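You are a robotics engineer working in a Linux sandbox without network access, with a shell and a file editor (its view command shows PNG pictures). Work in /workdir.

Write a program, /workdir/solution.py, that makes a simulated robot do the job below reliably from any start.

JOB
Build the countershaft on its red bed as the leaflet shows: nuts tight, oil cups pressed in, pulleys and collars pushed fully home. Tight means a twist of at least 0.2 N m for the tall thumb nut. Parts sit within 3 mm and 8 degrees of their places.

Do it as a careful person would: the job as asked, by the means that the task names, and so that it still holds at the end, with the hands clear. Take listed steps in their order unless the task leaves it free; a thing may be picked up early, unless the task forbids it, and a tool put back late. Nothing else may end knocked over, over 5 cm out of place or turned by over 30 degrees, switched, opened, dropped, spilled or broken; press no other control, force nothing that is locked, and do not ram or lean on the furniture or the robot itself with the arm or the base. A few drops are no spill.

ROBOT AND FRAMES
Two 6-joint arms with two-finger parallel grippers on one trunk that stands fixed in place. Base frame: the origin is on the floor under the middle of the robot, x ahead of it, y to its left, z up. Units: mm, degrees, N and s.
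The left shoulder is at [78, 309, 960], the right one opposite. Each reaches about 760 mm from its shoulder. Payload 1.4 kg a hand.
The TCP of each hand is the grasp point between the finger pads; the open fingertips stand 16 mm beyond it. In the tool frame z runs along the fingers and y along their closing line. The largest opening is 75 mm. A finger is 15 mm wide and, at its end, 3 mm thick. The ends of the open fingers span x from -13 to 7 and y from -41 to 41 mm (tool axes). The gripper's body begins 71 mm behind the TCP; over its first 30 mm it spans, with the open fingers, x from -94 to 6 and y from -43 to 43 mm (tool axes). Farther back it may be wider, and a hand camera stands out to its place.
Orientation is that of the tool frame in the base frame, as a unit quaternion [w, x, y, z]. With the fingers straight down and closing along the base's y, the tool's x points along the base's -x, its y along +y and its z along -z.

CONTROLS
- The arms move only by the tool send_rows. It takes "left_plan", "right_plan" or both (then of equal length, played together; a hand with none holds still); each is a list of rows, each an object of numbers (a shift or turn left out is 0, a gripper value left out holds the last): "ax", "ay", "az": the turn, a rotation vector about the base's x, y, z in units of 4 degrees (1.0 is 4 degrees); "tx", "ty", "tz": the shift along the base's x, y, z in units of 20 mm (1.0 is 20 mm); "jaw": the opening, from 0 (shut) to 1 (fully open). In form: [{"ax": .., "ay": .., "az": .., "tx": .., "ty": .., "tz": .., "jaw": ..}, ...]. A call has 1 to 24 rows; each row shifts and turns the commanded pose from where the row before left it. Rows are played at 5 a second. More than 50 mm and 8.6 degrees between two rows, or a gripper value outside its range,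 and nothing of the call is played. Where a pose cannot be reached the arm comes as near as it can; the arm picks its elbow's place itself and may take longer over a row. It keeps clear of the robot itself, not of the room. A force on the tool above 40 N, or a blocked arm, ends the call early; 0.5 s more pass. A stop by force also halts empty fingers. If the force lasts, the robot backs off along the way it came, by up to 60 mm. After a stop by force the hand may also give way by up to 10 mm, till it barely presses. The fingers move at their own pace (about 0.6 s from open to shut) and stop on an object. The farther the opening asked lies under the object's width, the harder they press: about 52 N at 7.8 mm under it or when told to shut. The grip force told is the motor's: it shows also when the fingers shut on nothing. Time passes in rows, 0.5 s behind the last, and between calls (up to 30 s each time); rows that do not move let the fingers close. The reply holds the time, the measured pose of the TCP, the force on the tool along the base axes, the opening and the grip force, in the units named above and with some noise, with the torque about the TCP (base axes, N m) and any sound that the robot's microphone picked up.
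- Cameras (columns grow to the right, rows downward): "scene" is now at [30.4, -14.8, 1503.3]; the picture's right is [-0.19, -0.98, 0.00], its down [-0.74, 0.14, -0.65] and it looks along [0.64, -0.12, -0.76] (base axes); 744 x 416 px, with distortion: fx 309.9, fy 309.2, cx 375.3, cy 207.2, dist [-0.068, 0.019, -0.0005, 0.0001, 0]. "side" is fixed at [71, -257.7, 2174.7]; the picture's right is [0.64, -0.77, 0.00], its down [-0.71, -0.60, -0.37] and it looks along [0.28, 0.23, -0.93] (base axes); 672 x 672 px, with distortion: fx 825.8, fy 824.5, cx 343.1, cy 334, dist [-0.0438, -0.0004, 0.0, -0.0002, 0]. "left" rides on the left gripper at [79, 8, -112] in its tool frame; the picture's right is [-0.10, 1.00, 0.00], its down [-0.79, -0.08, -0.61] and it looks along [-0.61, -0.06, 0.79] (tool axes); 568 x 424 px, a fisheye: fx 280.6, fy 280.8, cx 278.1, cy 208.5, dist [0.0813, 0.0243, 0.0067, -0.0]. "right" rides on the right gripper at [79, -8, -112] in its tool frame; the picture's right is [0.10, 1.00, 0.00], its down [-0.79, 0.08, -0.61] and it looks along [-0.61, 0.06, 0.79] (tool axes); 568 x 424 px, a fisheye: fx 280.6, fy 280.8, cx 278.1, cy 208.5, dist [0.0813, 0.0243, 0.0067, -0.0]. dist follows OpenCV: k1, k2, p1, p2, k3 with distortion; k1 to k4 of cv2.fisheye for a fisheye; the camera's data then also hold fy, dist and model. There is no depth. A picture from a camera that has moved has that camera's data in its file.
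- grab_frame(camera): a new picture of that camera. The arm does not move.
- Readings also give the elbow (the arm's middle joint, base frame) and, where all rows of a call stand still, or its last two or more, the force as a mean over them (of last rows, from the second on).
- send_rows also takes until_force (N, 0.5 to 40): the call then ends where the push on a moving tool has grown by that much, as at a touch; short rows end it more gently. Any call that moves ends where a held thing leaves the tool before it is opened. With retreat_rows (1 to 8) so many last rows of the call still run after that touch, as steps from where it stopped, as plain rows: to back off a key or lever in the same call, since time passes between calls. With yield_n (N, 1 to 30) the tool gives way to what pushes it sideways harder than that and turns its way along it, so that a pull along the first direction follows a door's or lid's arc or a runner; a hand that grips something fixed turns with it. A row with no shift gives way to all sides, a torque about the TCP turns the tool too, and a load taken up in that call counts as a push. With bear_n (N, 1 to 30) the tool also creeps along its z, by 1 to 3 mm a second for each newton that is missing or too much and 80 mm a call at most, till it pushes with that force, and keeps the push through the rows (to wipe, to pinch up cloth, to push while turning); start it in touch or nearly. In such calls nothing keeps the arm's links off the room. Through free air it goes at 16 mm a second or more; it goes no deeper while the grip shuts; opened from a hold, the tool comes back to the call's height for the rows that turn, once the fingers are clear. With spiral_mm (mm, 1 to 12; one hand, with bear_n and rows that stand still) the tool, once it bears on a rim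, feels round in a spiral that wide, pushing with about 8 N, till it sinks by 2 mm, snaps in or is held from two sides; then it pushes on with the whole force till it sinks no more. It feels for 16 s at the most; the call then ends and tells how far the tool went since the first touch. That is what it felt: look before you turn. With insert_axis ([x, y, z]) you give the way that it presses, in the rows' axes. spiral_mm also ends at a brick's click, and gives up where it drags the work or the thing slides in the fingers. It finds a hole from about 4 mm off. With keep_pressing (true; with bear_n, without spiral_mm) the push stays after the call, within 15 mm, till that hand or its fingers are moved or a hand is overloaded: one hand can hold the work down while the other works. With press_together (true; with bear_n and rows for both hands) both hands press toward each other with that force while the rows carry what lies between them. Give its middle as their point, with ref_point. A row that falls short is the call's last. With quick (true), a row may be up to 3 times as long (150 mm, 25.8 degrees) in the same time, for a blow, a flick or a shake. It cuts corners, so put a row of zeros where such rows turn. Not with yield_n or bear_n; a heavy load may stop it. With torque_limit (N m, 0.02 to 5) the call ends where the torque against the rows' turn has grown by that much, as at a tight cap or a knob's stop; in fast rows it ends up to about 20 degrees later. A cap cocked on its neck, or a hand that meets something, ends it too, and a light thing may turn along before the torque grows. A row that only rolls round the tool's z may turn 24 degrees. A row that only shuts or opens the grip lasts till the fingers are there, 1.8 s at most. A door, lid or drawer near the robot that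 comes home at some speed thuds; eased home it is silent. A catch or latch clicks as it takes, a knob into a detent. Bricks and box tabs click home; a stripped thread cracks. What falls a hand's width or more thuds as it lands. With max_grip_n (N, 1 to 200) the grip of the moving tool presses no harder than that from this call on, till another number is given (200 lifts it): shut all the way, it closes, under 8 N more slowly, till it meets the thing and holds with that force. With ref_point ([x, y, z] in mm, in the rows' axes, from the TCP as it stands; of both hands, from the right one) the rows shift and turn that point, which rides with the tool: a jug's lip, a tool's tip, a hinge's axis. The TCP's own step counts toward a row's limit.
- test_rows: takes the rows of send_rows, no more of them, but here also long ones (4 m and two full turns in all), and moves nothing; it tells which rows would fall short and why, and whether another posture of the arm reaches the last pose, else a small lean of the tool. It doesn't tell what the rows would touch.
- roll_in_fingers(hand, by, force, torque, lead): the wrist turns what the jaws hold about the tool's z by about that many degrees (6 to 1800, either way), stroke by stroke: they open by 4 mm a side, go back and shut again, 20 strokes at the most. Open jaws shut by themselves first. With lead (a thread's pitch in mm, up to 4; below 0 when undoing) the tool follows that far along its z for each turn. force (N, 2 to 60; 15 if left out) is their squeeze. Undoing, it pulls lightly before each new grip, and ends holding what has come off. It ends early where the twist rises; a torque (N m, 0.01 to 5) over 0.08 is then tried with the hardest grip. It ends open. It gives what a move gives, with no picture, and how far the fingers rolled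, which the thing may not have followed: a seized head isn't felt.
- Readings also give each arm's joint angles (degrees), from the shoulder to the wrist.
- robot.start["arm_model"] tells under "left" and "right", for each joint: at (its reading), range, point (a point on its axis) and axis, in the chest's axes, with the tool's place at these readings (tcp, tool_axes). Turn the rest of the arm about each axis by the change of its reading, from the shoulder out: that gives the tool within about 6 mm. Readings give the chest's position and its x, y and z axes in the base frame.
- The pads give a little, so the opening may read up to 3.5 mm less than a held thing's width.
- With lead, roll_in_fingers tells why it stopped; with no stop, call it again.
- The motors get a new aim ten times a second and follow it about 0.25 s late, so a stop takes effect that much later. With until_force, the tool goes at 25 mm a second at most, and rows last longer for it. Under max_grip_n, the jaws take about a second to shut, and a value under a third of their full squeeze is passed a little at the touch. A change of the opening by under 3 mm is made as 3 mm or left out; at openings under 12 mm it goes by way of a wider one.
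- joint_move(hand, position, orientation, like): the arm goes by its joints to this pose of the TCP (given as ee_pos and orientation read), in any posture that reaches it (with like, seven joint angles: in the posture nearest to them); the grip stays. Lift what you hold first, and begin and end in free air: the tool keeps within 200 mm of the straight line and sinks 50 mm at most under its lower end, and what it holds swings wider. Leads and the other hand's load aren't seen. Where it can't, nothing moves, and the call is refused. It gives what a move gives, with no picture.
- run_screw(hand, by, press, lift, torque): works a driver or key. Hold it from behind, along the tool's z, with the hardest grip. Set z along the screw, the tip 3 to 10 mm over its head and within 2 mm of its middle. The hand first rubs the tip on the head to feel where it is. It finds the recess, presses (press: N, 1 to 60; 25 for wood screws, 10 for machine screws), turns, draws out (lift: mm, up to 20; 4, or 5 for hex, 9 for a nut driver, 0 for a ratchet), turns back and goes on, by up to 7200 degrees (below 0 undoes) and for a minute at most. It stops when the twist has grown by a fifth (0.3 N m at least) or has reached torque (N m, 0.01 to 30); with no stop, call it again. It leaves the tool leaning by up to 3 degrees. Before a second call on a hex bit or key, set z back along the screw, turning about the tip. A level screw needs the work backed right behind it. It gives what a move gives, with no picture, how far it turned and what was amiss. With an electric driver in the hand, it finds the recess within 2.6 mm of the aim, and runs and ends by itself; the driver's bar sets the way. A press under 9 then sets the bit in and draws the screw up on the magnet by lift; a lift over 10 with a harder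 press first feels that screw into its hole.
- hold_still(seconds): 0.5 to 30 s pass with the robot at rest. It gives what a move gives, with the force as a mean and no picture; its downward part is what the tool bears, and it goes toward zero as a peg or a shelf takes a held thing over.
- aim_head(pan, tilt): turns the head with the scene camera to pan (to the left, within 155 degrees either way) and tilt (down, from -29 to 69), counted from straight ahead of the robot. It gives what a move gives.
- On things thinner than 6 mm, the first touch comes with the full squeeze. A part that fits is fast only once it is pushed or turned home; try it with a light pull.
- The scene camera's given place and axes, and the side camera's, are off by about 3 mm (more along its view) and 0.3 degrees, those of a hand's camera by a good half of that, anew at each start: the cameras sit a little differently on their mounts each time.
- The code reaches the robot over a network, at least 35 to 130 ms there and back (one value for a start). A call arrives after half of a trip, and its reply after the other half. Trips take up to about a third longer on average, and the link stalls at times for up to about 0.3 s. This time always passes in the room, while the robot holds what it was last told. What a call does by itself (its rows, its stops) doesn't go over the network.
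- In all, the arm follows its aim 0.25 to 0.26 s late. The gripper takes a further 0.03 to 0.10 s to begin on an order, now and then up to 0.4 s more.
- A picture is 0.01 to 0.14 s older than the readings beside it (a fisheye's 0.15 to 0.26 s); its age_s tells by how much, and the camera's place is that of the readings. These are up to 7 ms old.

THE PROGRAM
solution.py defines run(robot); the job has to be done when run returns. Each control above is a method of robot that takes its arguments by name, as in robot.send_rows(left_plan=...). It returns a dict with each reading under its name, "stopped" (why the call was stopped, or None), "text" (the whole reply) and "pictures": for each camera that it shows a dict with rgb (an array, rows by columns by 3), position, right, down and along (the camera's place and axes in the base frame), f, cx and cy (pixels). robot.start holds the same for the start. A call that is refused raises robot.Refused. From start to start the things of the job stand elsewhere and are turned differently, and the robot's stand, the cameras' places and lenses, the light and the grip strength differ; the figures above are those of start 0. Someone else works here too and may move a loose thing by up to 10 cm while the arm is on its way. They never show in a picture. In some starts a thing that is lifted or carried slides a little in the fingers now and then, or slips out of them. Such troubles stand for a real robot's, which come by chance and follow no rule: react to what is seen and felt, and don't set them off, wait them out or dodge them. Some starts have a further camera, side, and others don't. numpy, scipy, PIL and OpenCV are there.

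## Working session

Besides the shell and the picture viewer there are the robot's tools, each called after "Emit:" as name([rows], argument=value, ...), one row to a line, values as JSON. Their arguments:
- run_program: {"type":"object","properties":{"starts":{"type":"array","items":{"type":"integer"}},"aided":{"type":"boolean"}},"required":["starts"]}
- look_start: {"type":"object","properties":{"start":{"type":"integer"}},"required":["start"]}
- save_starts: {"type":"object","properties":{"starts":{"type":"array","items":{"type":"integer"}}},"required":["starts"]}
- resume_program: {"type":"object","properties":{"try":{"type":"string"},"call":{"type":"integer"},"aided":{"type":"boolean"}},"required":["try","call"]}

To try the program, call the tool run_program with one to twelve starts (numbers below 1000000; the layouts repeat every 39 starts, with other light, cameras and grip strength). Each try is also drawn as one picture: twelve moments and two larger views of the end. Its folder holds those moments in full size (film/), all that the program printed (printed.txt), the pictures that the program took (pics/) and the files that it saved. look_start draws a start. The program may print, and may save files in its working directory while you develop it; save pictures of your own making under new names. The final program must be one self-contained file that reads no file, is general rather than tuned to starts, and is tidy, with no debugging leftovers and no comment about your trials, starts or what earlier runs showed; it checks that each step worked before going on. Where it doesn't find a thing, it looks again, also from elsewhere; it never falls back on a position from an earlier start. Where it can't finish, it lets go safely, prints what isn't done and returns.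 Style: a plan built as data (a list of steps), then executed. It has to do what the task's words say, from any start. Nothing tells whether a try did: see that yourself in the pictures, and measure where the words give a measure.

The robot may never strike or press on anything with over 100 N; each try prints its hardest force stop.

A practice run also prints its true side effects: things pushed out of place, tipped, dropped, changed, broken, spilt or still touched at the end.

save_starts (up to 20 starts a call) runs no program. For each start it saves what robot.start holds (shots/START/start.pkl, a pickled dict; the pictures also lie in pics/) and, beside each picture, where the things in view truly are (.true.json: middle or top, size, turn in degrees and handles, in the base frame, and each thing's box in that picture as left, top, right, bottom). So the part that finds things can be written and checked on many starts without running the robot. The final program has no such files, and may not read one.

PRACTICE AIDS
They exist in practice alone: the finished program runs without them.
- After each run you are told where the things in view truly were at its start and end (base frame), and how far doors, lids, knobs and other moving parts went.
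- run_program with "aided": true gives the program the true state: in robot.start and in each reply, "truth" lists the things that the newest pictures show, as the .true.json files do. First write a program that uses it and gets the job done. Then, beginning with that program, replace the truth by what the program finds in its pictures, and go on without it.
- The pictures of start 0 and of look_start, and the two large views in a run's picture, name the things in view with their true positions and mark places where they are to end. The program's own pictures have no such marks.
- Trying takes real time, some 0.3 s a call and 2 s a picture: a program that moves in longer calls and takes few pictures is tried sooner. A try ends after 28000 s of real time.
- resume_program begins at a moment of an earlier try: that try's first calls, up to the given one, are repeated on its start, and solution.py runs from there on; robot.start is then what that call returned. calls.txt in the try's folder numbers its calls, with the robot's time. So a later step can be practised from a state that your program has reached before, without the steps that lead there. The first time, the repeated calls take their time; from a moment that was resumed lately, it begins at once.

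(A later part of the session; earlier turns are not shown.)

```bash
cd /workdir; ls; wc -l src/*; cat mk.sh; cat src/a_math.py src/b_shapes.py
```

```text
__pycache__
ba.py
ba0.pkl
ba1.pkl
ba2.pkl
ba2.py
beds.npy
crop.py
dev.py
explib.py
fing.py
geo.py
hold
kin.py
lib.py
mk.sh
models.py
mont.py
off.py
pics
plancheck.py
r9.npy
rr.sh
runs
shots
solution.py
src
src_v1
src_v2
start0
t.py
t2.py
t3.py
t4.py
t5.py
t6.py
t7.py
v
vw.py
x1.py
x10.py
x11.py
x12.py
x13.py
x14.py
x2.py
x3.py
x4.py
x5.py
x6.py
x7.py
x8.py
x9.py
xc.py
  183 src/a_math.py
  189 src/b_shapes.py
  260 src/c_vision.py
  228 src/d_arm.py
   79 src/e_kinds.py
  192 src/f_world.py
  113 src/g_routes.py
  263 src/h_moves.py
  232 src/i_steps.py
  114 src/j_plan.py
 1853 total
#!/bin/bash
cd /workdir; cat src/[a-x]_*.py dev.py xc.py $1 > solution.py; python3 -m py_compile solution.py
"""Builds the countershaft on its bed.

Lengths are in mm, angles in degrees, forces in N. A pose is a 4 x 4 matrix. In the frame of the
bed and of every part, y runs along the shaft and z points up.
"""
import collections
import copy
import functools
import itertools

import cv2
import numpy as np
from scipy import ndimage
from scipy.spatial.transform import Rotation

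SIDES = {'left': 1, 'right': -1}
UP = np.array([0., 0, 1])
NEVER = -np.inf


class Trouble(Exception):
    """A step did not come out as it should."""


# ---------------------------------------------------------------- poses

def pose(place=(0, 0, 0), axes=None):
    T = np.eye(4)
    T[:3, 3] = place
    if axes is not None:
        T[:3, :3] = axes
    return T


def shift(x=0., y=0., z=0.):
    return pose((x, y, z))


def turn(x=0., y=0., z=0.):
    return pose(axes=cv2.Rodrigues(np.radians([x, y, z]).astype(float))[0])


def twist(six):
    return shift(*six[:3]) @ turn(*six[3:])


def untwist(T):
    return np.r_[T[:3, 3], Rotation.from_matrix(T[:3, :3]).as_rotvec(degrees=True)]


def inv(T):
    return pose(-T[:3, :3].T @ T[:3, 3], T[:3, :3].T)


def rigid(T):
    """A pose without the shear that rounding leaves in it."""
    U, _, V = np.linalg.svd(T[:3, :3])
    return pose(T[:3, 3], U @ V)


def apply(T, points):
    return np.asarray(points, float) @ T[..., :3, :3].swapaxes(-1, -2) + (T[:, None, :3, 3] if T.ndim > 2 else T[:3, 3])


def gap(A, B):
    """The shift and turn from pose A to pose B, along the base's axes."""
    return np.r_[B[:3, 3] - A[:3, 3], untwist(B @ inv(A))[3:]]


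def moved(T, six):
    return pose(T[:3, 3] + six[:3], turn(*six[3:])[:3, :3] @ T[:3, :3])


def heading(T):
    return np.degrees(np.arctan2(-T[0, 1], T[1, 1]))


def aim(tilt, yaw=0., roll=0.):
    """Tool axes: the fingers lean by tilt from straight down toward the direction yaw."""
    return turn(z=yaw) @ turn(y=180 - tilt) @ turn(z=roll)


def norm(v):
    return np.linalg.norm(v, axis=-1)


def unit(v):
    return v / (norm(v)[..., None] + 1e-12)


def grid(*values):
    """Every combination of the values, one to a row."""
    return np.stack(np.meshgrid(*values, indexing='ij'), -1).reshape(-1, len(values)).astype(float)


def angle_between(A, B):
    return np.degrees(np.arccos(np.clip(((A * B)[..., :3, :3].sum((-1, -2)) - 1) / 2, -1, 1)))


class Chain:
    """The joints of one arm."""
    JOINTS = [0, 1, 3, 4, 5, 6]

    def __init__(self, start, hand):
        model = start['arm_model'][hand]
        chest = rigid(pose(start['chest position'], np.transpose(start['chest axes'])))
        self.rest, self.limits, axes, points = (
            np.array(model[key], float)[self.JOINTS] for key in ('at', 'range', 'axis', 'point'))
        self.axes = unit(axes @ chest[:3, :3].T)
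        self.points = apply(chest, points)
        self.tool = chest @ rigid(pose(model['tcp'], np.transpose(model['tool_axes'])))

    def bent(self, flaws):
        """This chain with its joints' zeros, its base's place and turn, and its tool's place off by flaws."""
        other, base = copy.copy(self), shift(*self.points[0]) @ twist(flaws[6:12]) @ shift(*-self.points[0])
        other.rest, other.tool = self.rest - flaws[:6], base @ self.tool @ shift(*flaws[12:])
        other.axes, other.points = self.axes @ base[:3, :3].T, apply(base, self.points)
        return other

    def rates(self, q):
        """The tool's shift and turn for a unit of each flaw."""
        T, J = self.forward(q)
        base = np.eye(6)
        base[:3, 3:] = np.radians(np.cross(np.eye(3), T[:3, 3] - self.points[0])).T
        return np.hstack([J, base, np.eye(6, 3) @ T[:3, :3]])

    def forward(self, q):
        """The tool's pose, and its shift and turn for a degree of each joint."""
        T, axes, points = np.eye(4), np.empty((6, 3)), np.empty((6, 3))
        for k in range(6):
            axes[k], points[k] = T[:3, :3] @ self.axes[k], apply(T, self.points[k])
            R = cv2.Rodrigues(self.axes[k] * np.radians(q[k] - self.rest[k]))[0]
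            T = T @ pose(self.points[k] - R @ self.points[k], R)
        T = T @ self.tool
        return T, np.vstack([np.radians(np.cross(axes, T[:3, 3] - points)).T, axes.T])

    def at(self, q):
        return self.forward(q)[0]

    def angles(self, goals):
        """Joint angles for an array of poses, to about a degree. Out of reach, the elbow's is 0."""
        mirror = np.where([1, 0, 0, 0, 1, 1], -np.sign(self.axes[0, 2]), 1)
        down, side, _, _, fore, roll = self.axes * mirror[:, None]
        base = inv(pose(self.points[0], np.c_[np.cross(down, side), side, -down]))
        wrist = self.points[5] + roll * ((self.points[4] - self.points[5]) @ roll)
        shoulder, *links = np.diff(apply(base, [*self.points[:4], wrist]) @ [1, 0, 1j])
        before, after = np.c_[fore, side, np.cross(fore, side)], np.c_[fore, np.cross(roll, fore), roll]
        change = base @ goals.reshape(-1, 4, 4) @ inv(self.tool)
        x, y, z = (change @ [*wrist, 1]).T[:3]
        yaw = np.arctan2(y, x)
        R = (base[:3, :3] @ before).T @ Rotation.from_euler('z', -yaw[:, None]).as_matrix() @ change[:, :3, :3] @ after
        pitch, swing = np.arctan2(R[:, 0, 2], R[:, 2, 2]), np.arcsin(side @ roll) - np.arcsin(R[:, 1, 2].clip(-1, 1))
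        span = np.hypot(x, y) + 1j * z - links[2] * np.exp(-1j * pitch) - shoulder
        upper, lower, far = abs(links[0]), abs(links[1]), np.abs(span)
        arm = upper * span / far * np.exp(1j * np.arccos(((upper ** 2 + far ** 2 - lower ** 2) / (2 * upper * far)).clip(-1, 1)))
        first, second = np.angle(links[0] / arm), np.angle(links[1] / (span - arm))
        turns = [-yaw, first, second - first, pitch - second, swing, np.arctan2(R[:, 1, 0], R[:, 1, 1])]
        q = self.rest + mirror * np.degrees(turns).T
        middle = self.limits.mean(1)
        return ((q - middle + 180) % 360 - 180 + middle).reshape(*goals.shape[:-2], 6)

    def solve(self, goal, q=None):
        """Exact joint angles for a pose, or None."""
        q = self.angles(goal) if q is None else np.array(q, float)
        for _ in range(40):
            T, J = self.forward(q)
            miss = gap(T, goal)
            if np.abs(miss).max() < .005:
                return q
            step = np.linalg.solve(J.T @ J + .002 * np.eye(6), J.T @ miss)
            q += step * min(1, 20 / np.abs(step).max())
            q[2] = max(q[2], 2)
        return None

    def room(self, q):
        """How far the nearest joint is from its end."""
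        return np.minimum(q - self.limits[:, 0], self.limits[:, 1] - q).min(-1)

    def ease(self, goals):
        """How well poses are reached: 0 if with room to spare, less if barely, NEVER if not."""
        q = self.angles(goals)
        spare = np.minimum(self.room(q) - 14, (q[..., 2] - 50) * .4)
        return np.where(spare > -10, np.minimum(spare, 0) / 3, NEVER)


# ---------------------------------------------------------------- shapes of the parts

def arc(r, start, end, count, centre=(0, 0)):
    a = np.radians(np.linspace(start, end, count))
    return np.c_[r * np.cos(a), r * np.sin(a)] + centre


def circle(r, centre=(0, 0)):
    return arc(r * 1.0015, 0, 360, 41, centre)[:-1]


class Slab:
    """An outline with holes, drawn out along y or z. Shading counts by `matt` for its edges."""

    def __init__(self, axis, low, high, outline, holes=(), top=None, rims=(True, True), matt=1.):
        self.order = [0, 1, 2] if axis == 'z' else [0, 2, 1]
        self.low, self.high, self.rims, self.matt = low, high, rims, matt
        self.loops, corners, inner = [], [], []
        for k, lower in enumerate([outline, *holes]):
            lower = np.asarray(lower, float)
            upper = lower if top is None or k else top
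            after = np.roll(lower, -1, 0)
            if ((lower[:, 0] * after[:, 1] - lower[:, 1] * after[:, 0]).sum() > 0) != (k == 0):
                lower, upper = lower[::-1], upper[::-1]
            self.loops.append(lower)
            corners.append(np.c_[np.vstack([lower, upper]), np.repeat([low, high], len(lower))][:, self.order])
            mid = (lower + upper) / 2 if high - low > 2.5 else min(lower, upper, key=lambda a: np.ptp(a[:, 0]))
            out = unit(np.roll(mid, -1, 0) - mid)[:, ::-1] * [1, -1]
            both = out + np.roll(out, 1, 0)
            inner.append(mid - .15 * both / np.maximum((both * out).sum(1), .3)[:, None])
        self.corners = np.vstack(corners)
        self.starts = np.vstack(inner)
        self.sides = np.vstack([np.roll(loop, -1, 0) - loop for loop in inner])
        self.box = np.r_[self.starts.min(0), low + .12], np.r_[self.starts.max(0), high - .12]

    def faces(self, T):
        """The corners of those outer faces that are not upright at the pose T."""
        lower, upper = apply(T, self.corners[:2 * len(self.loops[0])]).reshape(2, -1, 3)
        lean = abs(T[2, self.order.index(2)])
        sides = np.stack([lower, upper, np.roll(upper, -1, 0), np.roll(lower, -1, 0)], 1)
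        return [lower, upper] * int(lean > .2) + list(sides) * int(lean < .98)

    def hides(self, eye, points):
        eye = eye[self.order]
        rays = points[:, self.order] - eye
        rays[np.abs(rays) < 1e-9] = 1e-9
        a, b = (self.box[0] - eye) / rays, (self.box[1] - eye) / rays
        enter, leave = np.maximum(np.minimum(a, b), 0), np.minimum(np.maximum(a, b), 1)
        hidden = enter.max(1) < leave.min(1)
        if hidden.any():
            ray, w, side = rays[hidden], self.starts - eye[:2], self.sides
            cross = ray[:, :1] * side[:, 1] - ray[:, 1:2] * side[:, 0] + 1e-12
            t = (w[:, 0] * side[:, 1] - w[:, 1] * side[:, 0]) / cross
            u = (w[:, 0] * ray[:, 1:2] - w[:, 1] * ray[:, :1]) / cross
            hit = (u >= 0) & (u < 1) & (t > enter[hidden, 2:])
            hidden[hidden] = (hit & (t < leave[hidden, 2:])).any(1) | (hit.sum(1) % 2 == 1)
        return hidden


class Shape:
    """A solid made of slabs, with the edges that a camera would see."""

    def __init__(self, slabs):
        self.slabs = slabs
        self.corners = np.vstack([s.corners for s in slabs])
        self.matt = np.concatenate([np.full(len(s.corners), s.matt) for s in slabs])
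        sharp, smooth, first = [], [], 0
        for slab in slabs:
            for k, loop in enumerate(slab.loops):
                n = len(loop)
                here = first + np.arange(n)
                after, before = np.roll(here, -1), np.roll(here, 1)
                along = unit(np.roll(loop, -1, 0) - loop)
                soft = (along * np.roll(along, 1, 0)).sum(1) > .95
                for end, level in enumerate((slab.low, slab.high)):
                    goes_on = k and any(len(s.loops) > 1 and (s.high, s.low)[end] == level for s in slabs)
                    if slab.rims[end] and not goes_on:
                        sharp += zip(here + end * n, after + end * n)
                sharp += zip(here[~soft], here[~soft] + n)
                if k == 0:
                    smooth += zip(here[soft], here[soft] + n, before[soft], after[soft])
                first += 2 * n
        once = {tuple(np.round((self.corners[a] + self.corners[b]) * 10)): (a, b) for a, b in sharp}
        self.sharp = np.array(list(once.values()))
        self.smooth = np.array(smooth, int).reshape(-1, 4)
        self.centre = (self.corners.min(0) + self.corners.max(0)) / 2
        self.radius = norm(self.corners - self.centre).max()

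    def edges(self, eye):
        a, b, before, after = (self.corners[self.smooth[:, k]] for k in range(4))
        across = np.cross(b - a, eye - a)
        grazed = ((before - a) * across).sum(1) * ((after - a) * across).sum(1) > 0
        return np.vstack([self.sharp, self.smooth[grazed, :2]])

    def hides(self, eye, points):
        rays = points - eye
        t = np.clip(rays @ (self.centre - eye) / (rays * rays).sum(1), 0, 1)
        near = norm(eye + t[:, None] * rays - self.centre) < self.radius
        if near.any():
            near[near] = np.any([slab.hides(eye, points[near]) for slab in self.slabs], 0)
        return near

    def field(self):
        """The corner of a grid of 1 mm round the solid, and the distance to the solid in each cell."""
        low = np.floor(self.corners.min(0)) - 16
        empty = np.ones(np.ptp(self.corners, axis=0).astype(int) + 34, bool)
        for slab in self.slabs:
            cells, corner = empty.transpose(slab.order), low[slab.order]
            cut = np.zeros(cells.shape[1::-1], np.uint8)
            cv2.fillPoly(cut, [np.round(loop - corner[:2]).astype(np.int32) for loop in slab.loops], 1)
            cells[cut.T > 0, round(slab.low - corner[2]):round(slab.high - corner[2]) + 1] = False
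        return low, ndimage.distance_transform_edt(empty).astype(np.float32)

    def distance(self, points):
        low, cells = self.field
        index = np.clip(points - low + .5, 0, np.array(cells.shape) - 1).astype(int)
        return cells[index[..., 0], index[..., 1], index[..., 2]]


def block(x0, x1, y0, y1, top):
    return Slab('z', 0, top, [(x0, y0), (x1, y0), (x1, y1), (x0, y1)])


def lathe(axis, profile, bore=None, centre=(0, 0), **looks):
    holes = [circle(bore, centre)] if bore else []
    return [Slab(axis, h0, h1, circle(r0, centre), holes, circle(r1, centre), **looks)
            for (h0, r0), (h1, r1) in zip(profile, profile[1:]) if h1 > h0]


def wheel(half_profile, bore=None, **looks):
    return lathe('y', [(-h, r) for h, r in half_profile[::-1]] + half_profile, bore, **looks)


BENCH = 740.
PEDESTAL, AXIS, STUD, STUD_TOP = 55., 66., 30., 92.
EAR, CAP_TOP, NUT_TOP, CUP_TOP = 12., 26., 29.1, 31.
SHOULDER, SHAFT_END = 73.4, 124.


def bed_slabs():
    side = np.vstack([[(-45.9, 15.5), (45.9, 15.5), (41.25, 65.9)], arc(14.2, 0, -180, 17, (0, 65.9)), [(-41.25, 65.9)]])
    slabs = [block(-54.4, 54.4, -84.7, 84.7, 15.5)]
    for y in (-PEDESTAL, PEDESTAL):
        slabs.append(Slab('y', y - 13.95, y + 13.95, side))
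        for x in (-STUD, STUD):
            slabs += lathe('z', [(AXIS, 3.7), (91.2, 3.7)], centre=(x, y), rims=(True, False), matt=.12)
            slabs += lathe('z', [(91.2, 3), (91.9, 3)], centre=(x, y), rims=(False, True))
    return slabs


def cap_slabs():
    right = [(41, 0), (41, EAR), (20.5, EAR), (13.25, 25.9)]
    side = np.vstack([right, [(-x, z) for x, z in right[::-1]], arc(14.4, 180, 0, 17)])
    holes = [(-STUD, EAR, 4.4), (STUD, EAR, 4.4), (0, 25.9, 3.15)]
    return [Slab('y', -13.95, 13.95, side)] + [
        Slab('z', z - .01, z, circle(r, (x, 0)), rims=(False, True)) for x, z, r in holes]


def shell_slabs():
    def half(outer, inner):
        return np.vstack([arc(outer, 0, -180, 19), arc(inner, -180, 0, 19)])
    return [Slab('y', -17.4, -14.55, half(17.5, 10.2), rims=(True, False)),
            Slab('y', -14.55, 14.55, half(13.9, 10.2), rims=(False, False), matt=.5),
            Slab('y', 14.55, 17.4, half(17.5, 10.2), rims=(False, True))] + [
        Slab('y', y - .005, y + .005, half(17.5, 13.9), rims=(True, False)) for y in (-14.55, 14.55)]


SHAPES = {kind: Shape(slabs) for kind, slabs in {
    'bed': bed_slabs(),
    'cap': cap_slabs(),
    'shell': shell_slabs(),
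    'shaft': wheel([(36.35, 12), (36.35, 9.85), (73.3, 9.85), (73.3, 7.85), (123, 7.85)], matt=.15),
    'nut': lathe('z', [(0, 7.2), (17.1, 7.2), (17.1, 12.3), (NUT_TOP, 12.3)], 4.3),
    'oil cup': lathe('z', [(0, 3), (10, 3), (10, 5.5), (13.2, 5.5), (13.2, 7.9), (28, 7.9), (28, 8.45), (30.6, 8.45)], matt=.3),
    'spacer': wheel([(4.7, 12.95)], 8.1),
    'collar': wheel([(6, 15.2)], 8.2),
    'vee pulley': wheel([(3.15, 19.25), (6.45, 28.75), (9.75, 28.75)], 8.3),
    'flanged pulley': wheel([(12.2, 21.7), (12.2, 26.65), (14.7, 26.65)], 10),
    'blocks': [block(6 * a, 14 * a, -10, 10, 11) for a in (-1, 1)],
    'peg': lathe('z', [(0, 3.5), (8, 3.5)]),
    'socket': lathe('z', [(0, 8), (8, 8)]),
    'chocks': [block(-15, 15, -9, 9, 4)],
    'tray': [block(-139.65, 139.65, -104.55, 104.55, 11.5)],
    'rest': [block(-29.6, 29.6, -99.55, 99.55, 11.4)] + [
        block(4.6 * a, 15.8 * a, 50.3 * b, 62.9 * b, 26.6) for a in (-1, 1) for b in (-1, 1)],
}.items()}
```

```bash
cd /workdir; cat src/c_vision.py src/d_arm.py
```

```text
# ---------------------------------------------------------------- fitting shapes to pictures

MATERIALS = {  # against the bench's top, in logarithms: red over green, green over blue, brightness; their spreads
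    'green': ((.03, -.02, .03), (.07, .06, .35)),
    'wood': ((.39, .08, .05), (.05, .05, .35)),
    'red': ((.95, -.03, -.35), (.18, .08, .45)),
    'bronze': ((.62, .37, -.04), (.1, .13, .4)),
    'brass': ((.5, .64, -.2), (.09, .18, .35)),
    'black': ((.28, -.13, -.8), (.07, .08, .35)),
    'steel': ((.26, -.1, .15), (.06, .08, .35)),
}


class Thing:
    """Something with a shape and a pose. `match` tells how well its edges agreed when it was refined."""

    def __init__(self, kind, T, slack=0, holder=None):
        self.kind, self.shape, self.T, self.holder = kind, SHAPES[kind], T, holder
        self.match, self.snapped = 0., False
        self.loosen(slack)

    def loosen(self, slack, frame=None):
        """Lets fits shift and turn the thing by about so much, along the axes of a frame or of the base."""
        self.T, self.slack = rigid(self.T), np.zeros(6) + slack
        self.pivot = rigid(inv(self.T) @ (pose(self.middle) if frame is None else frame))

    def after(self, change):
        """A copy that is shifted and turned along those axes."""
        other = copy.copy(self)
        other.T = self.T @ self.pivot @ twist(change) @ inv(self.pivot)
        return other

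    @property
    def middle(self):
        return apply(self.T, self.shape.centre)


class Picture:
    GAMMA = 2.2

    def __init__(self, shot):
        self.rgb = shot['rgb'].astype(np.float32)
        self.T = rigid(pose(shot['position'], np.c_[shot['right'], shot['down'], shot['along']]))
        self.focal = np.array([shot['f'], shot.get('fy', shot['f'])])
        self.middle = np.array([shot['cx'], shot['cy']])
        self.dist = np.r_[shot.get('dist', []), np.zeros(5)][:5]
        self.fisheye = shot.get('model') == 'fisheye'
        self.light = cv2.GaussianBlur(128 * (self.rgb / 128) ** self.GAMMA, (0, 0), .6)
        self.free = np.zeros(self.rgb.shape[:2], bool)
        self.free[4:-4, 4:-4] = True
        self.maps, self.match = {}, 0.

    def project(self, points):
        k = self.dist
        if self.fisheye:
            r = norm(points[:, :2]) + 1e-9
            angle = np.minimum(np.arctan2(r, points[:, 2]), 1.4)
            flat = points[:, :2] * (angle * np.polyval([k[3], k[2], k[1], k[0], 1], angle ** 2) / r)[:, None]
        else:
            x, y = (points[:, :2] / np.maximum(points[:, 2:], 1)).T
            q = np.minimum(x * x + y * y, 3)
            gain = np.polyval([k[4], k[1], k[0], 1], q)
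            flat = np.c_[x * gain + 2 * k[2] * x * y + k[3] * (q + 2 * x * x),
                         y * gain + 2 * k[3] * x * y + k[2] * (q + 2 * y * y)]
        return flat * self.focal + self.middle

    def cells(self, pixels):
        """Rows and columns of the nearest pixels."""
        return tuple(np.clip(pixels[..., k] + .5, 0, self.free.shape[1 - k] - 1).astype(int) for k in (1, 0))

    def spots(self, points):
        return self.cells(self.project(apply(inv(self.T), points)))

    def solid(self, thing):
        return thing.shape, inv(self.T) @ thing.T

    def cover(self, clouds):
        """Marks the pixels within the hull of each cloud of points."""
        marks = np.zeros(self.free.shape, np.uint8)
        for points in clouds:
            if points[:, 2].min() > 5:
                cv2.fillConvexPoly(marks, cv2.convexHull(np.round(self.project(points)).astype(np.int32)), 1)
        return marks > 0

    def silhouette(self, things):
        return self.cover([apply(M, slab.corners) for shape, M in map(self.solid, things) for slab in shape.slabs])

    def bench(self):
        """Marks the pixels that have the work area behind them."""
        tiles = grid(range(370, 790, 35), range(-470, 560, 35), [BENCH])[:, None] + grid((0, 35), (0, 35), [0])
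        return self.cover(apply(inv(self.T), tiles))

    def without(self, marks):
        other = copy.copy(self)
        other.free = self.free & ~marks
        return other

    def stuff(self, material):
        """For each pixel, how likely it shows a material."""
        if material not in self.maps:
            looks = np.log(cv2.GaussianBlur(self.rgb, (0, 0), .8) + 8) @ [[1, 0, 1 / 3], [-1, 1, 1 / 3], [0, -1, 1 / 3]]
            top = self.spots(grid(range(400, 800, 6), range(-450, 500, 6), [BENCH]))
            top = looks[top][self.free[top]]
            looks -= np.median(top[top[:, 0] <= np.percentile(top[:, 0], 20)], 0)
            odds = {name: (1 + (((looks - mean) / spread) ** 2).sum(2) / 6) ** -4.5 / np.prod(spread)
                    for name, (mean, spread) in MATERIALS.items()}
            total = sum(odds.values()) + 1
            self.maps.update({name: (o / total).astype(np.float32) for name, o in odds.items()})
        return self.maps[material]

    def edges(self, blur):
        """For eight directions, how clearly the colour steps that way."""
        if blur not in self.maps:
            gx, gy = (cv2.Sobel(self.light, cv2.CV_32F, k, 1 - k) / 8 for k in (1, 0))
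            maps = np.array([((gx * np.cos(a) + gy * np.sin(a)) ** 2).sum(2) for a in np.arange(8) * np.pi / 8], np.float32)
            self.maps[blur] = np.array([cv2.GaussianBlur(m, (0, 0), blur) for m in (maps - maps.mean(0)) / (maps.mean(0) + 30)])
        return self.maps[blur]

    def across(self, points, tangents):
        """Pixels of edge points, the edge's normal there, and pixels for a mm of shift."""
        pixels = self.project(points)
        rate = np.stack([self.project(points + .01 * e) - pixels for e in np.eye(3)], 2) / .01
        return pixels, unit(np.einsum('nij,nj->ni', rate, tangents))[:, ::-1] * [-1, 1], rate

    def scan(self, points, tangents, frame, changes, blur):
        """How well edge points lie on the picture's edges after each small shift and turn of a frame they ride on."""
        pixels, normals, rate = self.across(points, tangents)
        way = np.round(np.arctan2(normals[:, 1], normals[:, 0]) * 8 / np.pi).astype(int) % 8
        rates, scores = leverage(points, rate, frame).astype(np.float32), []
        for part in np.array_split(changes, 1 + len(changes) // 1000):
            cells = self.cells(pixels + np.tensordot(part.astype(np.float32), rates, (1, 2)))
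            scores.append((self.edges(blur)[(way, *cells)] * self.free[cells]).sum(1))
        return np.concatenate(scores) / (len(points) + 10)

    def steps(self, pixels, normals, reach, matt):
        """The strongest steps of colour along each normal: their offsets and strengths."""
        offsets = np.arange(-np.ceil(reach) - 1, np.ceil(reach) + 1.01, .5)
        line = pixels[:, None] + offsets[:, None] * normals[:, None]
        profile = sum(cv2.remap(self.light, (line + s * normals[:, None, ::-1] * [-1, 1]).astype(np.float32), None,
                                cv2.INTER_LINEAR, borderMode=cv2.BORDER_REPLICATE) for s in (-1.2, 0, 1.2)) / 3
        slope, level = profile[:, 2:] - profile[:, :-2], norm(profile).mean(1)[:, None] + 10
        step = np.hypot(norm(np.cross(slope, profile[:, 1:-1])) * 2 / level, norm(slope) * matt[:, None])
        step *= (200 / level) ** (1 - 1 / self.GAMMA)
        a, b, c = step[:, :-2], step[:, 1:-1], step[:, 2:]
        peak = np.where((b > a) & (b >= c), b, 0) ** 2
        at = offsets[2:-2] + .25 * np.clip((a - c) / np.minimum(a - 2 * b + c, -1e-6), -1, 1)
        best = np.argsort(-peak, 1)[:, :4]
        return np.take_along_axis(at, best, 1), np.take_along_axis(peak / (peak + 64), best, 1)

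    def outline(self, shape, M, blockers=(), spacing=3.):
        """Points, tangents and mattness on the visible edges of a shape whose pose in the camera is M."""
        edges, corners = shape.edges(inv(M)[:3, 3]), apply(M, shape.corners)
        ends = self.project(corners)[edges]
        lengths = norm(ends[:, 1] - ends[:, 0]) * (corners[edges, 2].max(1) > 5) + 1e-9
        total = np.cumsum(lengths)
        at = np.arange(spacing / 2, total[-1], spacing)
        k = np.searchsorted(total, at)
        a, b = edges[k].T
        tangents = corners[b] - corners[a]
        points = corners[b] - tangents * ((total[k] - at) / lengths[k])[:, None]
        matt = np.where(np.abs(a - b) > 1, shape.matt[a], np.maximum(shape.matt[a], .5))
        clear = self.free[self.cells(self.project(points))] & (points[:, 2] > 10)
        for other, N in [(shape, M), *blockers]:
            if clear.any():
                clear[clear] = ~other.hides(inv(N)[:3, 3], apply(inv(N), points[clear]))
        return points[clear], unit(tangents[clear]), matt[clear]


def leverage(points, rate, frame):
    """Pixels for each shift and turn of a frame that the points ride on."""
    arms = (points - frame[:3, 3])[:, None]
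    return np.concatenate([rate @ frame[:3, :3], np.radians(np.cross(arms, rate)) @ frame[:3, :3]], 2)


def snap(rates, offsets, strengths, width, stiffness, drift):
    """The change that draws samples onto nearby steps of colour, against a prior, and how each matches."""
    change = np.zeros(rates.shape[1])
    for _ in range(6):
        miss = offsets - (rates @ change)[:, None]
        pull = strengths * np.exp(-.5 * (miss / width) ** 2)
        weight = pull.sum(1) + .15
        normal = (rates.T * (1 - .15 / weight)) @ rates + np.diag(stiffness)
        change += np.linalg.solve(normal, rates.T @ ((pull * miss).sum(1) / weight) - stiffness * (change + drift))
    return change, pull.max(1)


def fit(picture, things, blockers, slack, widths=(3, 2, 1.3, .9, .7)):
    """Moves the camera and the things, each within its slack, till the edges agree; tells how well they do."""
    stiffness = 1 / np.maximum(np.concatenate([slack] + [t.slack for t in things]), 1e-3) ** 2
    drift = np.zeros(len(stiffness))
    for stage, width in enumerate(widths):
        solids = [picture.solid(t) for t in things]
        if stage % 2 == 0:
            drawn = solids
            outlines = [picture.outline(*s, [*solids[:k], *solids[k + 1:], *blockers]) for k, s in enumerate(solids)]
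            owner = np.repeat(np.arange(len(things)), [len(o[0]) for o in outlines])
            if not len(owner):
                return 0.
        points = np.vstack([apply(M @ inv(N), o[0]) for (_, M), (_, N), o in zip(solids, drawn, outlines)])
        pixels, normals, rate = picture.across(points, np.vstack([o[1] for o in outlines]))
        rate, rates = normals[:, None] @ rate, np.zeros((len(owner), len(things) + 1, 6))
        rates[:, 0] = -leverage(points, rate, np.eye(4))[:, 0]
        for k, thing in enumerate(things):
            rates[owner == k, k + 1] = leverage(points[owner == k], rate[owner == k], solids[k][1] @ thing.pivot)[:, 0]
        steps = picture.steps(pixels, normals, 2.5 * width, np.concatenate([o[2] for o in outlines]))
        change, match = snap(rates.reshape(len(owner), -1), *steps, width, stiffness, drift)
        drift += change
        picture.T = picture.T @ twist(change[:6])
        for k, thing in enumerate(things):
            thing.T = thing.after(change[6 * k + 6:6 * k + 12]).T
    return match.sum() / (len(match) + 5)


def refine(thing, views, widths=(2, 1.3, .9, .7)):
    """A copy of a thing, moved within its slack till its edges agree with pictures, each with what blocks it there."""
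    thing, drift = copy.copy(thing), np.zeros(6)
    for width in widths:
        samples = []
        for picture, blockers in views:
            shape, M = picture.solid(thing)
            points, tangents, matt = picture.outline(shape, M, blockers)
            if len(points):
                pixels, normals, rate = picture.across(points, tangents)
                samples.append((leverage(points, normals[:, None] @ rate, M @ thing.pivot)[:, 0],
                                *picture.steps(pixels, normals, 2.5 * width, matt)))
        if not samples:
            thing.match = 0.
            break
        change, match = snap(*map(np.concatenate, zip(*samples)), width, 1 / np.maximum(thing.slack, 1e-3) ** 2, drift)
        thing, drift = thing.after(change), drift + change
        thing.match = match.sum() / (len(match) + 5)
    return thing


def seek(picture, guesses, changes, blockers, count=3, blur=1.3):
    """Tries each guess after each of the changes, and gives the best few, refined, the best first."""
    tries = []
    for guess in guesses:
        shape, M = picture.solid(guess)
        scores = picture.scan(*picture.outline(shape, M, blockers, 4)[:2], M @ guess.pivot, changes, blur)
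        tries.append((scores.max(), guess.after(changes[scores.argmax()])))
    best = [refine(thing, [(picture, blockers)]) for _, thing in sorted(tries, key=lambda t: -t[0])[:count]]
    return sorted(best, key=lambda t: -t.match)


def register(picture, things):
    """Brings a camera pose that is far off near enough for fitting."""
    points, tangents, _ = map(np.concatenate, zip(*(picture.outline(*picture.solid(t), spacing=8) for t in things)))
    frozen, start, results = [Thing(t.kind, t.T) for t in things], picture.T, []
    changes = grid([0], [0], (-12, 0, 12), np.arange(-9, 9.1, .5), np.arange(-9, 9.1, .5), (-6, -3, 0, 3, 6))
    scores = picture.scan(points, tangents, np.eye(4), changes, 2)
    for _ in range(3):
        best = changes[scores.argmax()]
        scores[norm((changes - best)[:, 3:5]) < 1.6] = -1
        picture.T = start @ inv(twist(best))
        results.append((fit(picture, frozen, [], (15, 15, 15, 4, 4, 4), (5, 4, 3, 2)), picture.T))
    picture.T = max(results, key=lambda r: r[0])[1]


# ---------------------------------------------------------------- one arm

OPEN, TIP, PAD = 75., 16., 11.
ROW = np.repeat([20., 4.], 3)
FINGER = np.array([  # along the tool's z: front edge, thickness, back edge
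    (15.5, 6.5, 2.6, -6.5), (4, 6.5, 4.7, -17.1), (-3, 6.6, 5.8, -21.7), (-12, 6.7, 7.5, -27.4),
    (-25, 7, 12.6, -35.4), (-40, 7, 18.8, -60), (-50, 8, 23, -92), (-70, 8, 28, -94)])


def finger_edges(opening):
    """Points and tangents on the outlines of both fingers, in the tool frame."""
    z, front, thickness, back = FINGER[:5].T
    at, lines = np.linspace(0, 4, 44), []
    for side in (-1, 1):
        for nodes in ((front, side * (opening / 2 + thickness), z), (back, side * opening / 2 + 0 * z, z)):
            lines.append(np.stack([np.interp(at, range(5), n) for n in nodes], 1))
        lines.append(np.array([(6.5, side * (opening / 2 + y), 16) for y in (.6, .7, .8)]))
    return np.vstack(lines), unit(np.vstack([np.gradient(line, axis=0) for line in lines]))


class Arm:
    """A soft arm. Its joints stop short of their orders by friction. `chain` is the arm as it is read and
    ordered, `body` the arm as it truly is, learnt from its camera."""
    STIFFNESS = np.radians([80, 80, 80, 10, 10, 10])
    FRICTION = np.array([.3, 1.1, .7, .5, .42, .42])
    FLEX = np.array([.1, .045, .045, .03, .11, .07])
    PLAY = np.array([.14, 0, 0, 0, .015, .03])
    FLAWS = np.array([0, 1, 0, 0, 0, 0, 0, 0, 0, 0, -.9, 0, .2, .2, -2.7])
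    DOUBT = np.array([.6, .6, .3, 3, 3, 3, 9, 7, 3, .2, .5, .3, .5, .5, 1])
    DRIFT = np.array([.01, .01, .01, .04, .04, .04, .4, .4, .4, 0, 0, 0, 0, 0, 0])

    def __init__(self, robot, hand):
        self.robot, self.hand, self.side = robot, hand, SIDES[hand]
        self.chain = Chain(robot.start, hand)
        self.flaws, self.doubt, self.last_seen = self.FLAWS, np.diag(self.DOUBT ** 2), np.eye(4)
        self.body = self.chain.bent(self.flaws)
        self.snaps, self.trained = 0, False
        self.note(robot.start)
        self.order, self.sent = self.q, self.chain.at(self.q)
        self.lag = np.array([-self.FRICTION, self.FRICTION])
        self.held, self.grip, self.width, self.source, self.load = None, None, 0., None, 0.
        self.find_mount(Picture(robot.start['pictures'][hand]))

    def note(self, reply):
        w, x, y, z = reply[self.hand + '_orientation']
        read = pose(reply[self.hand + '_ee_pos'], Rotation.from_quat([x, y, z, w]).as_matrix())
        q = np.array(reply[self.hand + '_joint angles'])[Chain.JOINTS]
        T, J = self.chain.forward(q)
        trust = np.repeat([.16, .5], 3)
        self.q = q + np.linalg.solve((J.T * trust) @ J + np.eye(6), J.T @ (trust * gap(T, read)))
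        self.opening = reply[self.hand + '_gripper_width']
        self.reply = reply
        self.snaps += reply.get('text', '').count('snap')

    def find_mount(self, picture):
        """Places the camera on the hand by the outlines of the open fingers."""
        M = inv(picture.T) @ self.chain.at(self.q)
        points, tangents = finger_edges(self.opening)
        tangents = tangents @ M[:3, :3].T
        changes = grid(np.arange(-7, 7.1, .5), np.arange(-7, 7.1, .5), (-4, 0, 4), [0], [0], [0])
        M = twist(changes[picture.scan(apply(M, points), tangents, np.eye(4), changes, 1.2).argmax()]) @ M
        for width in (2, 1.5, 1, .7):
            pixels, normals, rate = picture.across(apply(M, points), tangents)
            steps = picture.steps(pixels, normals, 2.5 * width, np.ones(len(points)))
            M = shift(*snap((normals[:, None] @ rate)[:, 0], *steps, width, np.full(3, .2), 0)[0]) @ M
        self.mount = inv(M)

    def view(self):
        """A new picture of the hand's camera: with the fingers ruled out, and with only the gripper's body."""
        picture = Picture(self.robot.grab_frame(camera=self.hand)['pictures'][self.hand])
        picture.T, picture.free[277:] = self.tool @ self.mount, False
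        z, front, thickness, back = FINGER.T
        sections = [np.array([np.c_[x, side * (self.opening / 2 + t), z] for x in (front, back) for t in (0 * z, thickness)])
                    for side in (-1, 1)]
        fingers = picture.cover([apply(inv(self.mount), s[:, k:k + 2].reshape(-1, 3)) for s in sections for k in range(len(z) - 1)])
        return picture.without(ndimage.maximum_filter(fingers, 7)), picture

    @property
    def pads(self):
        """A frame between the pads, with y along their closing line and x level."""
        tool = self.tool
        level = unit(np.cross(tool[:3, 1], UP))
        return pose(apply(tool, (0, 0, PAD)), np.c_[level, tool[:3, 1], np.cross(level, tool[:3, 1])])

    @property
    def carried(self):
        """The pose of the held thing."""
        return self.tool @ self.grip

    @property
    def emptied(self):
        return self.opening < self.width - 4

    @property
    def pull(self):
        """For each joint, which way its motor draws it, from -1 to 1."""
        return np.clip((self.order - self.q - self.sag - self.lag.mean(0)) / (.6 * self.FRICTION), -1, 1)

    @property
    def joints(self):
        """The joints' angles, allowing for their play and give."""
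        return self.q - self.PLAY * self.pull - self.FLEX * (self.order - self.q)

    @property
    def tool(self):
        return self.body.at(self.joints)

    @property
    def sag(self):
        return self.strain(self.load * UP)

    @property
    def eased(self):
        """The order under which the arm bears its load, pushes on nothing and stays where it is."""
        return self.q + self.sag + self.lag.mean(0) + np.array([.7, .3, .3, .3, .6, .6]) * self.FRICTION * self.pull

    def learn(self, tool):
        """Corrects the body by a pose of the tool that was seen."""
        way = min(1, .05 + norm(gap(self.last_seen, tool) * np.repeat([1, 3], 3)) / 100)
        doubt, before = self.doubt + way * np.diag(self.DRIFT ** 2), self.flaws
        for _ in range(3):
            rates = self.body.rates(self.joints)
            gain = doubt @ rates.T @ np.linalg.inv(rates @ doubt @ rates.T + np.diag(np.repeat([.03, .01], 3) ** 2))
            self.flaws = before + gain @ (gap(self.tool, tool) + rates @ (self.flaws - before))
            self.body = self.chain.bent(self.flaws)
        self.doubt, self.last_seen = doubt - gain @ rates @ doubt, tool

    def strain(self, force, point=None, torque=(0, 0, 0)):
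        """How far the orders must lead the joints to exert a force at a point."""
        T, J = self.body.forward(self.q)
        moment = np.cross(np.zeros(3) if point is None else point - T[:3, 3], force) / 1000 + torque
        return (np.degrees(J[:3].T @ force) / 1000 + J[3:].T @ moment) / self.STIFFNESS

    def send(self, orders, openings=()):
        """Plays joint orders, one to a row, or more rows where one would be too long."""
        rows = []
        for k, order in enumerate(orders):
            step = gap(self.sent, self.chain.at(order))
            for between in np.linspace(self.order, order, 2 + int(max(norm(step[:3]) / 45, norm(step[3:]) / 8)))[1:]:
                row = np.round(gap(self.sent, self.chain.at(between)) / ROW * 200) / 200
                row *= not np.array_equal(order, self.order)
                self.sent = moved(self.sent, row * ROW)
                rows.append(dict(zip(('tx', 'ty', 'tz', 'ax', 'ay', 'az'), row.tolist())))
                if k < len(openings) and openings[k] is not None:
                    rows[-1]['jaw'] = float(np.clip(openings[k] / OPEN, 0, 1))
            self.order = np.array(order)
        for k in range(0, len(rows), 24):
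            self.note(self.robot.send_rows(**{self.hand + '_plan': rows[k:k + 24]}))
            if self.reply['stopped']:
                why = self.reply['stopped']
                self.jump(self.chain.at(self.q + self.lag.mean(0)))
                raise Trouble(why)
            if self.held and self.emptied:
                raise Trouble(f'the {self.held.kind} has left the fingers')

    def jump(self, T):
        """Goes to a pose in free air by the joints. From then on the order is known exactly."""
        x, y, z, w = Rotation.from_matrix(T[:3, :3]).as_quat()
        self.note(self.robot.joint_move(hand=self.hand, position=T[:3, 3].tolist(), orientation=[w, x, y, z]))
        self.order, self.sent = self.chain.solve(T, self.q), T

    def posture(self, T, near=None):
        """True joint angles for a pose."""
        q = self.body.solve(T, near)
        if q is None or self.chain.room(q) < 1.5:
            raise Trouble(f'the {self.hand} arm cannot reach {np.round(T[:3, 3])}')
        return q

    def trace(self, poses):
        """True joint angles from here through the poses."""
        return list(itertools.accumulate(poses, lambda q, T: self.posture(T, q), initial=self.joints))

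    def line(self, goals, pace):
        """Poses along straight lines through the goals, easing in and out."""
        poses = [self.tool, *goals]
        steps = [gap(a, b) for a, b in zip(poses, poses[1:])]
        marks = np.cumsum([0] + [max(norm(s[:3]), 5 * norm(s[3:]), .01) for s in steps])
        share = np.linspace(0, 1, 3 + int(1.3 * marks[-1] / pace))[1:]
        for at in marks[-1] * (share - .12 * np.sin(2 * np.pi * share)):
            k = min(np.searchsorted(marks, at), len(steps)) - 1
            yield moved(poses[k], steps[k] * (at - marks[k]) / (marks[k + 1] - marks[k]))

    def lead(self, path):
        """Orders for a path of true joint angles, allowing for friction, play and load."""
        orders, side, anchor = [], self.pull, path[0]
        for q in path[1:]:
            stirs = np.abs(q - anchor) > .05
            side, anchor = np.where(stirs, np.sign(q - anchor), side), np.where(stirs, q, anchor)
            lag = self.lag.mean(0) + side * (self.lag[1] - self.lag[0]) / 2
            lag += np.degrees(self.chain.forward(q)[1][2]) * self.load / 1000 / self.STIFFNESS
            orders.append(q + self.PLAY * side + (1 + self.FLEX) * lag)
        return orders

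    def move(self, *goals, pace=35., opening=None, free=True):
        path = self.trace(self.line(goals, pace))
        orders = self.lead(path)
        self.send(orders + orders[-1:], [opening])
        if free and (np.abs(self.order - self.q - self.sag - self.lag.mean(0)) > 2 * self.FRICTION + 1).any():
            raise Trouble(f'something is in the way of the {self.hand} arm')
        travel = path[-1] - path[-4:][0]
        for k in np.nonzero(free & (np.abs(travel) > self.FRICTION) & (travel * (path[-1] - path[-2]) > 0))[0]:
            end, limit = int(travel[k] > 0), self.FRICTION[k]
            change = np.clip(self.order[k] - self.q[k] - self.sag[k] - self.lag[end, k], -limit, limit)
            self.lag[[end, 1 - end], k] += [.25 * change, .05 * change]

    def reach(self, goal, point=(0, 0, 0), across=1., upright=2., tries=6):
        """Comes to a pose, again and again, till a point of the tool frame is near enough."""
        extra = np.zeros(6)
        for _ in range(tries):
            miss = gap(self.tool @ shift(*point), goal @ shift(*point))
            if norm(miss[:2]) < across and abs(miss[2]) < upright and norm(miss[3:]) < 2:
                return True
            start, end = self.trace([goal])
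            order = self.lead([start, end])[0] + extra * np.sign(end - start)
            self.send([order, order])
            stuck = np.abs(self.joints - start) < np.minimum(.3 * np.abs(end - start) - .03, .1)
            extra = np.where(stuck, extra + .15 * self.FRICTION, 0)
        return False

    def jaws(self, opening):
        self.send([self.eased] * 4, [None, None, None, opening])

    def press(self, force, point, shares=(.25, .5, .75, 1, 1, 1), start=None):
        """Pushes with a point of the hand, rising to the force by shares."""
        start, push = self.order if start is None else start, self.strain(force, point)
        self.send([start + share * push for share in shares])
```

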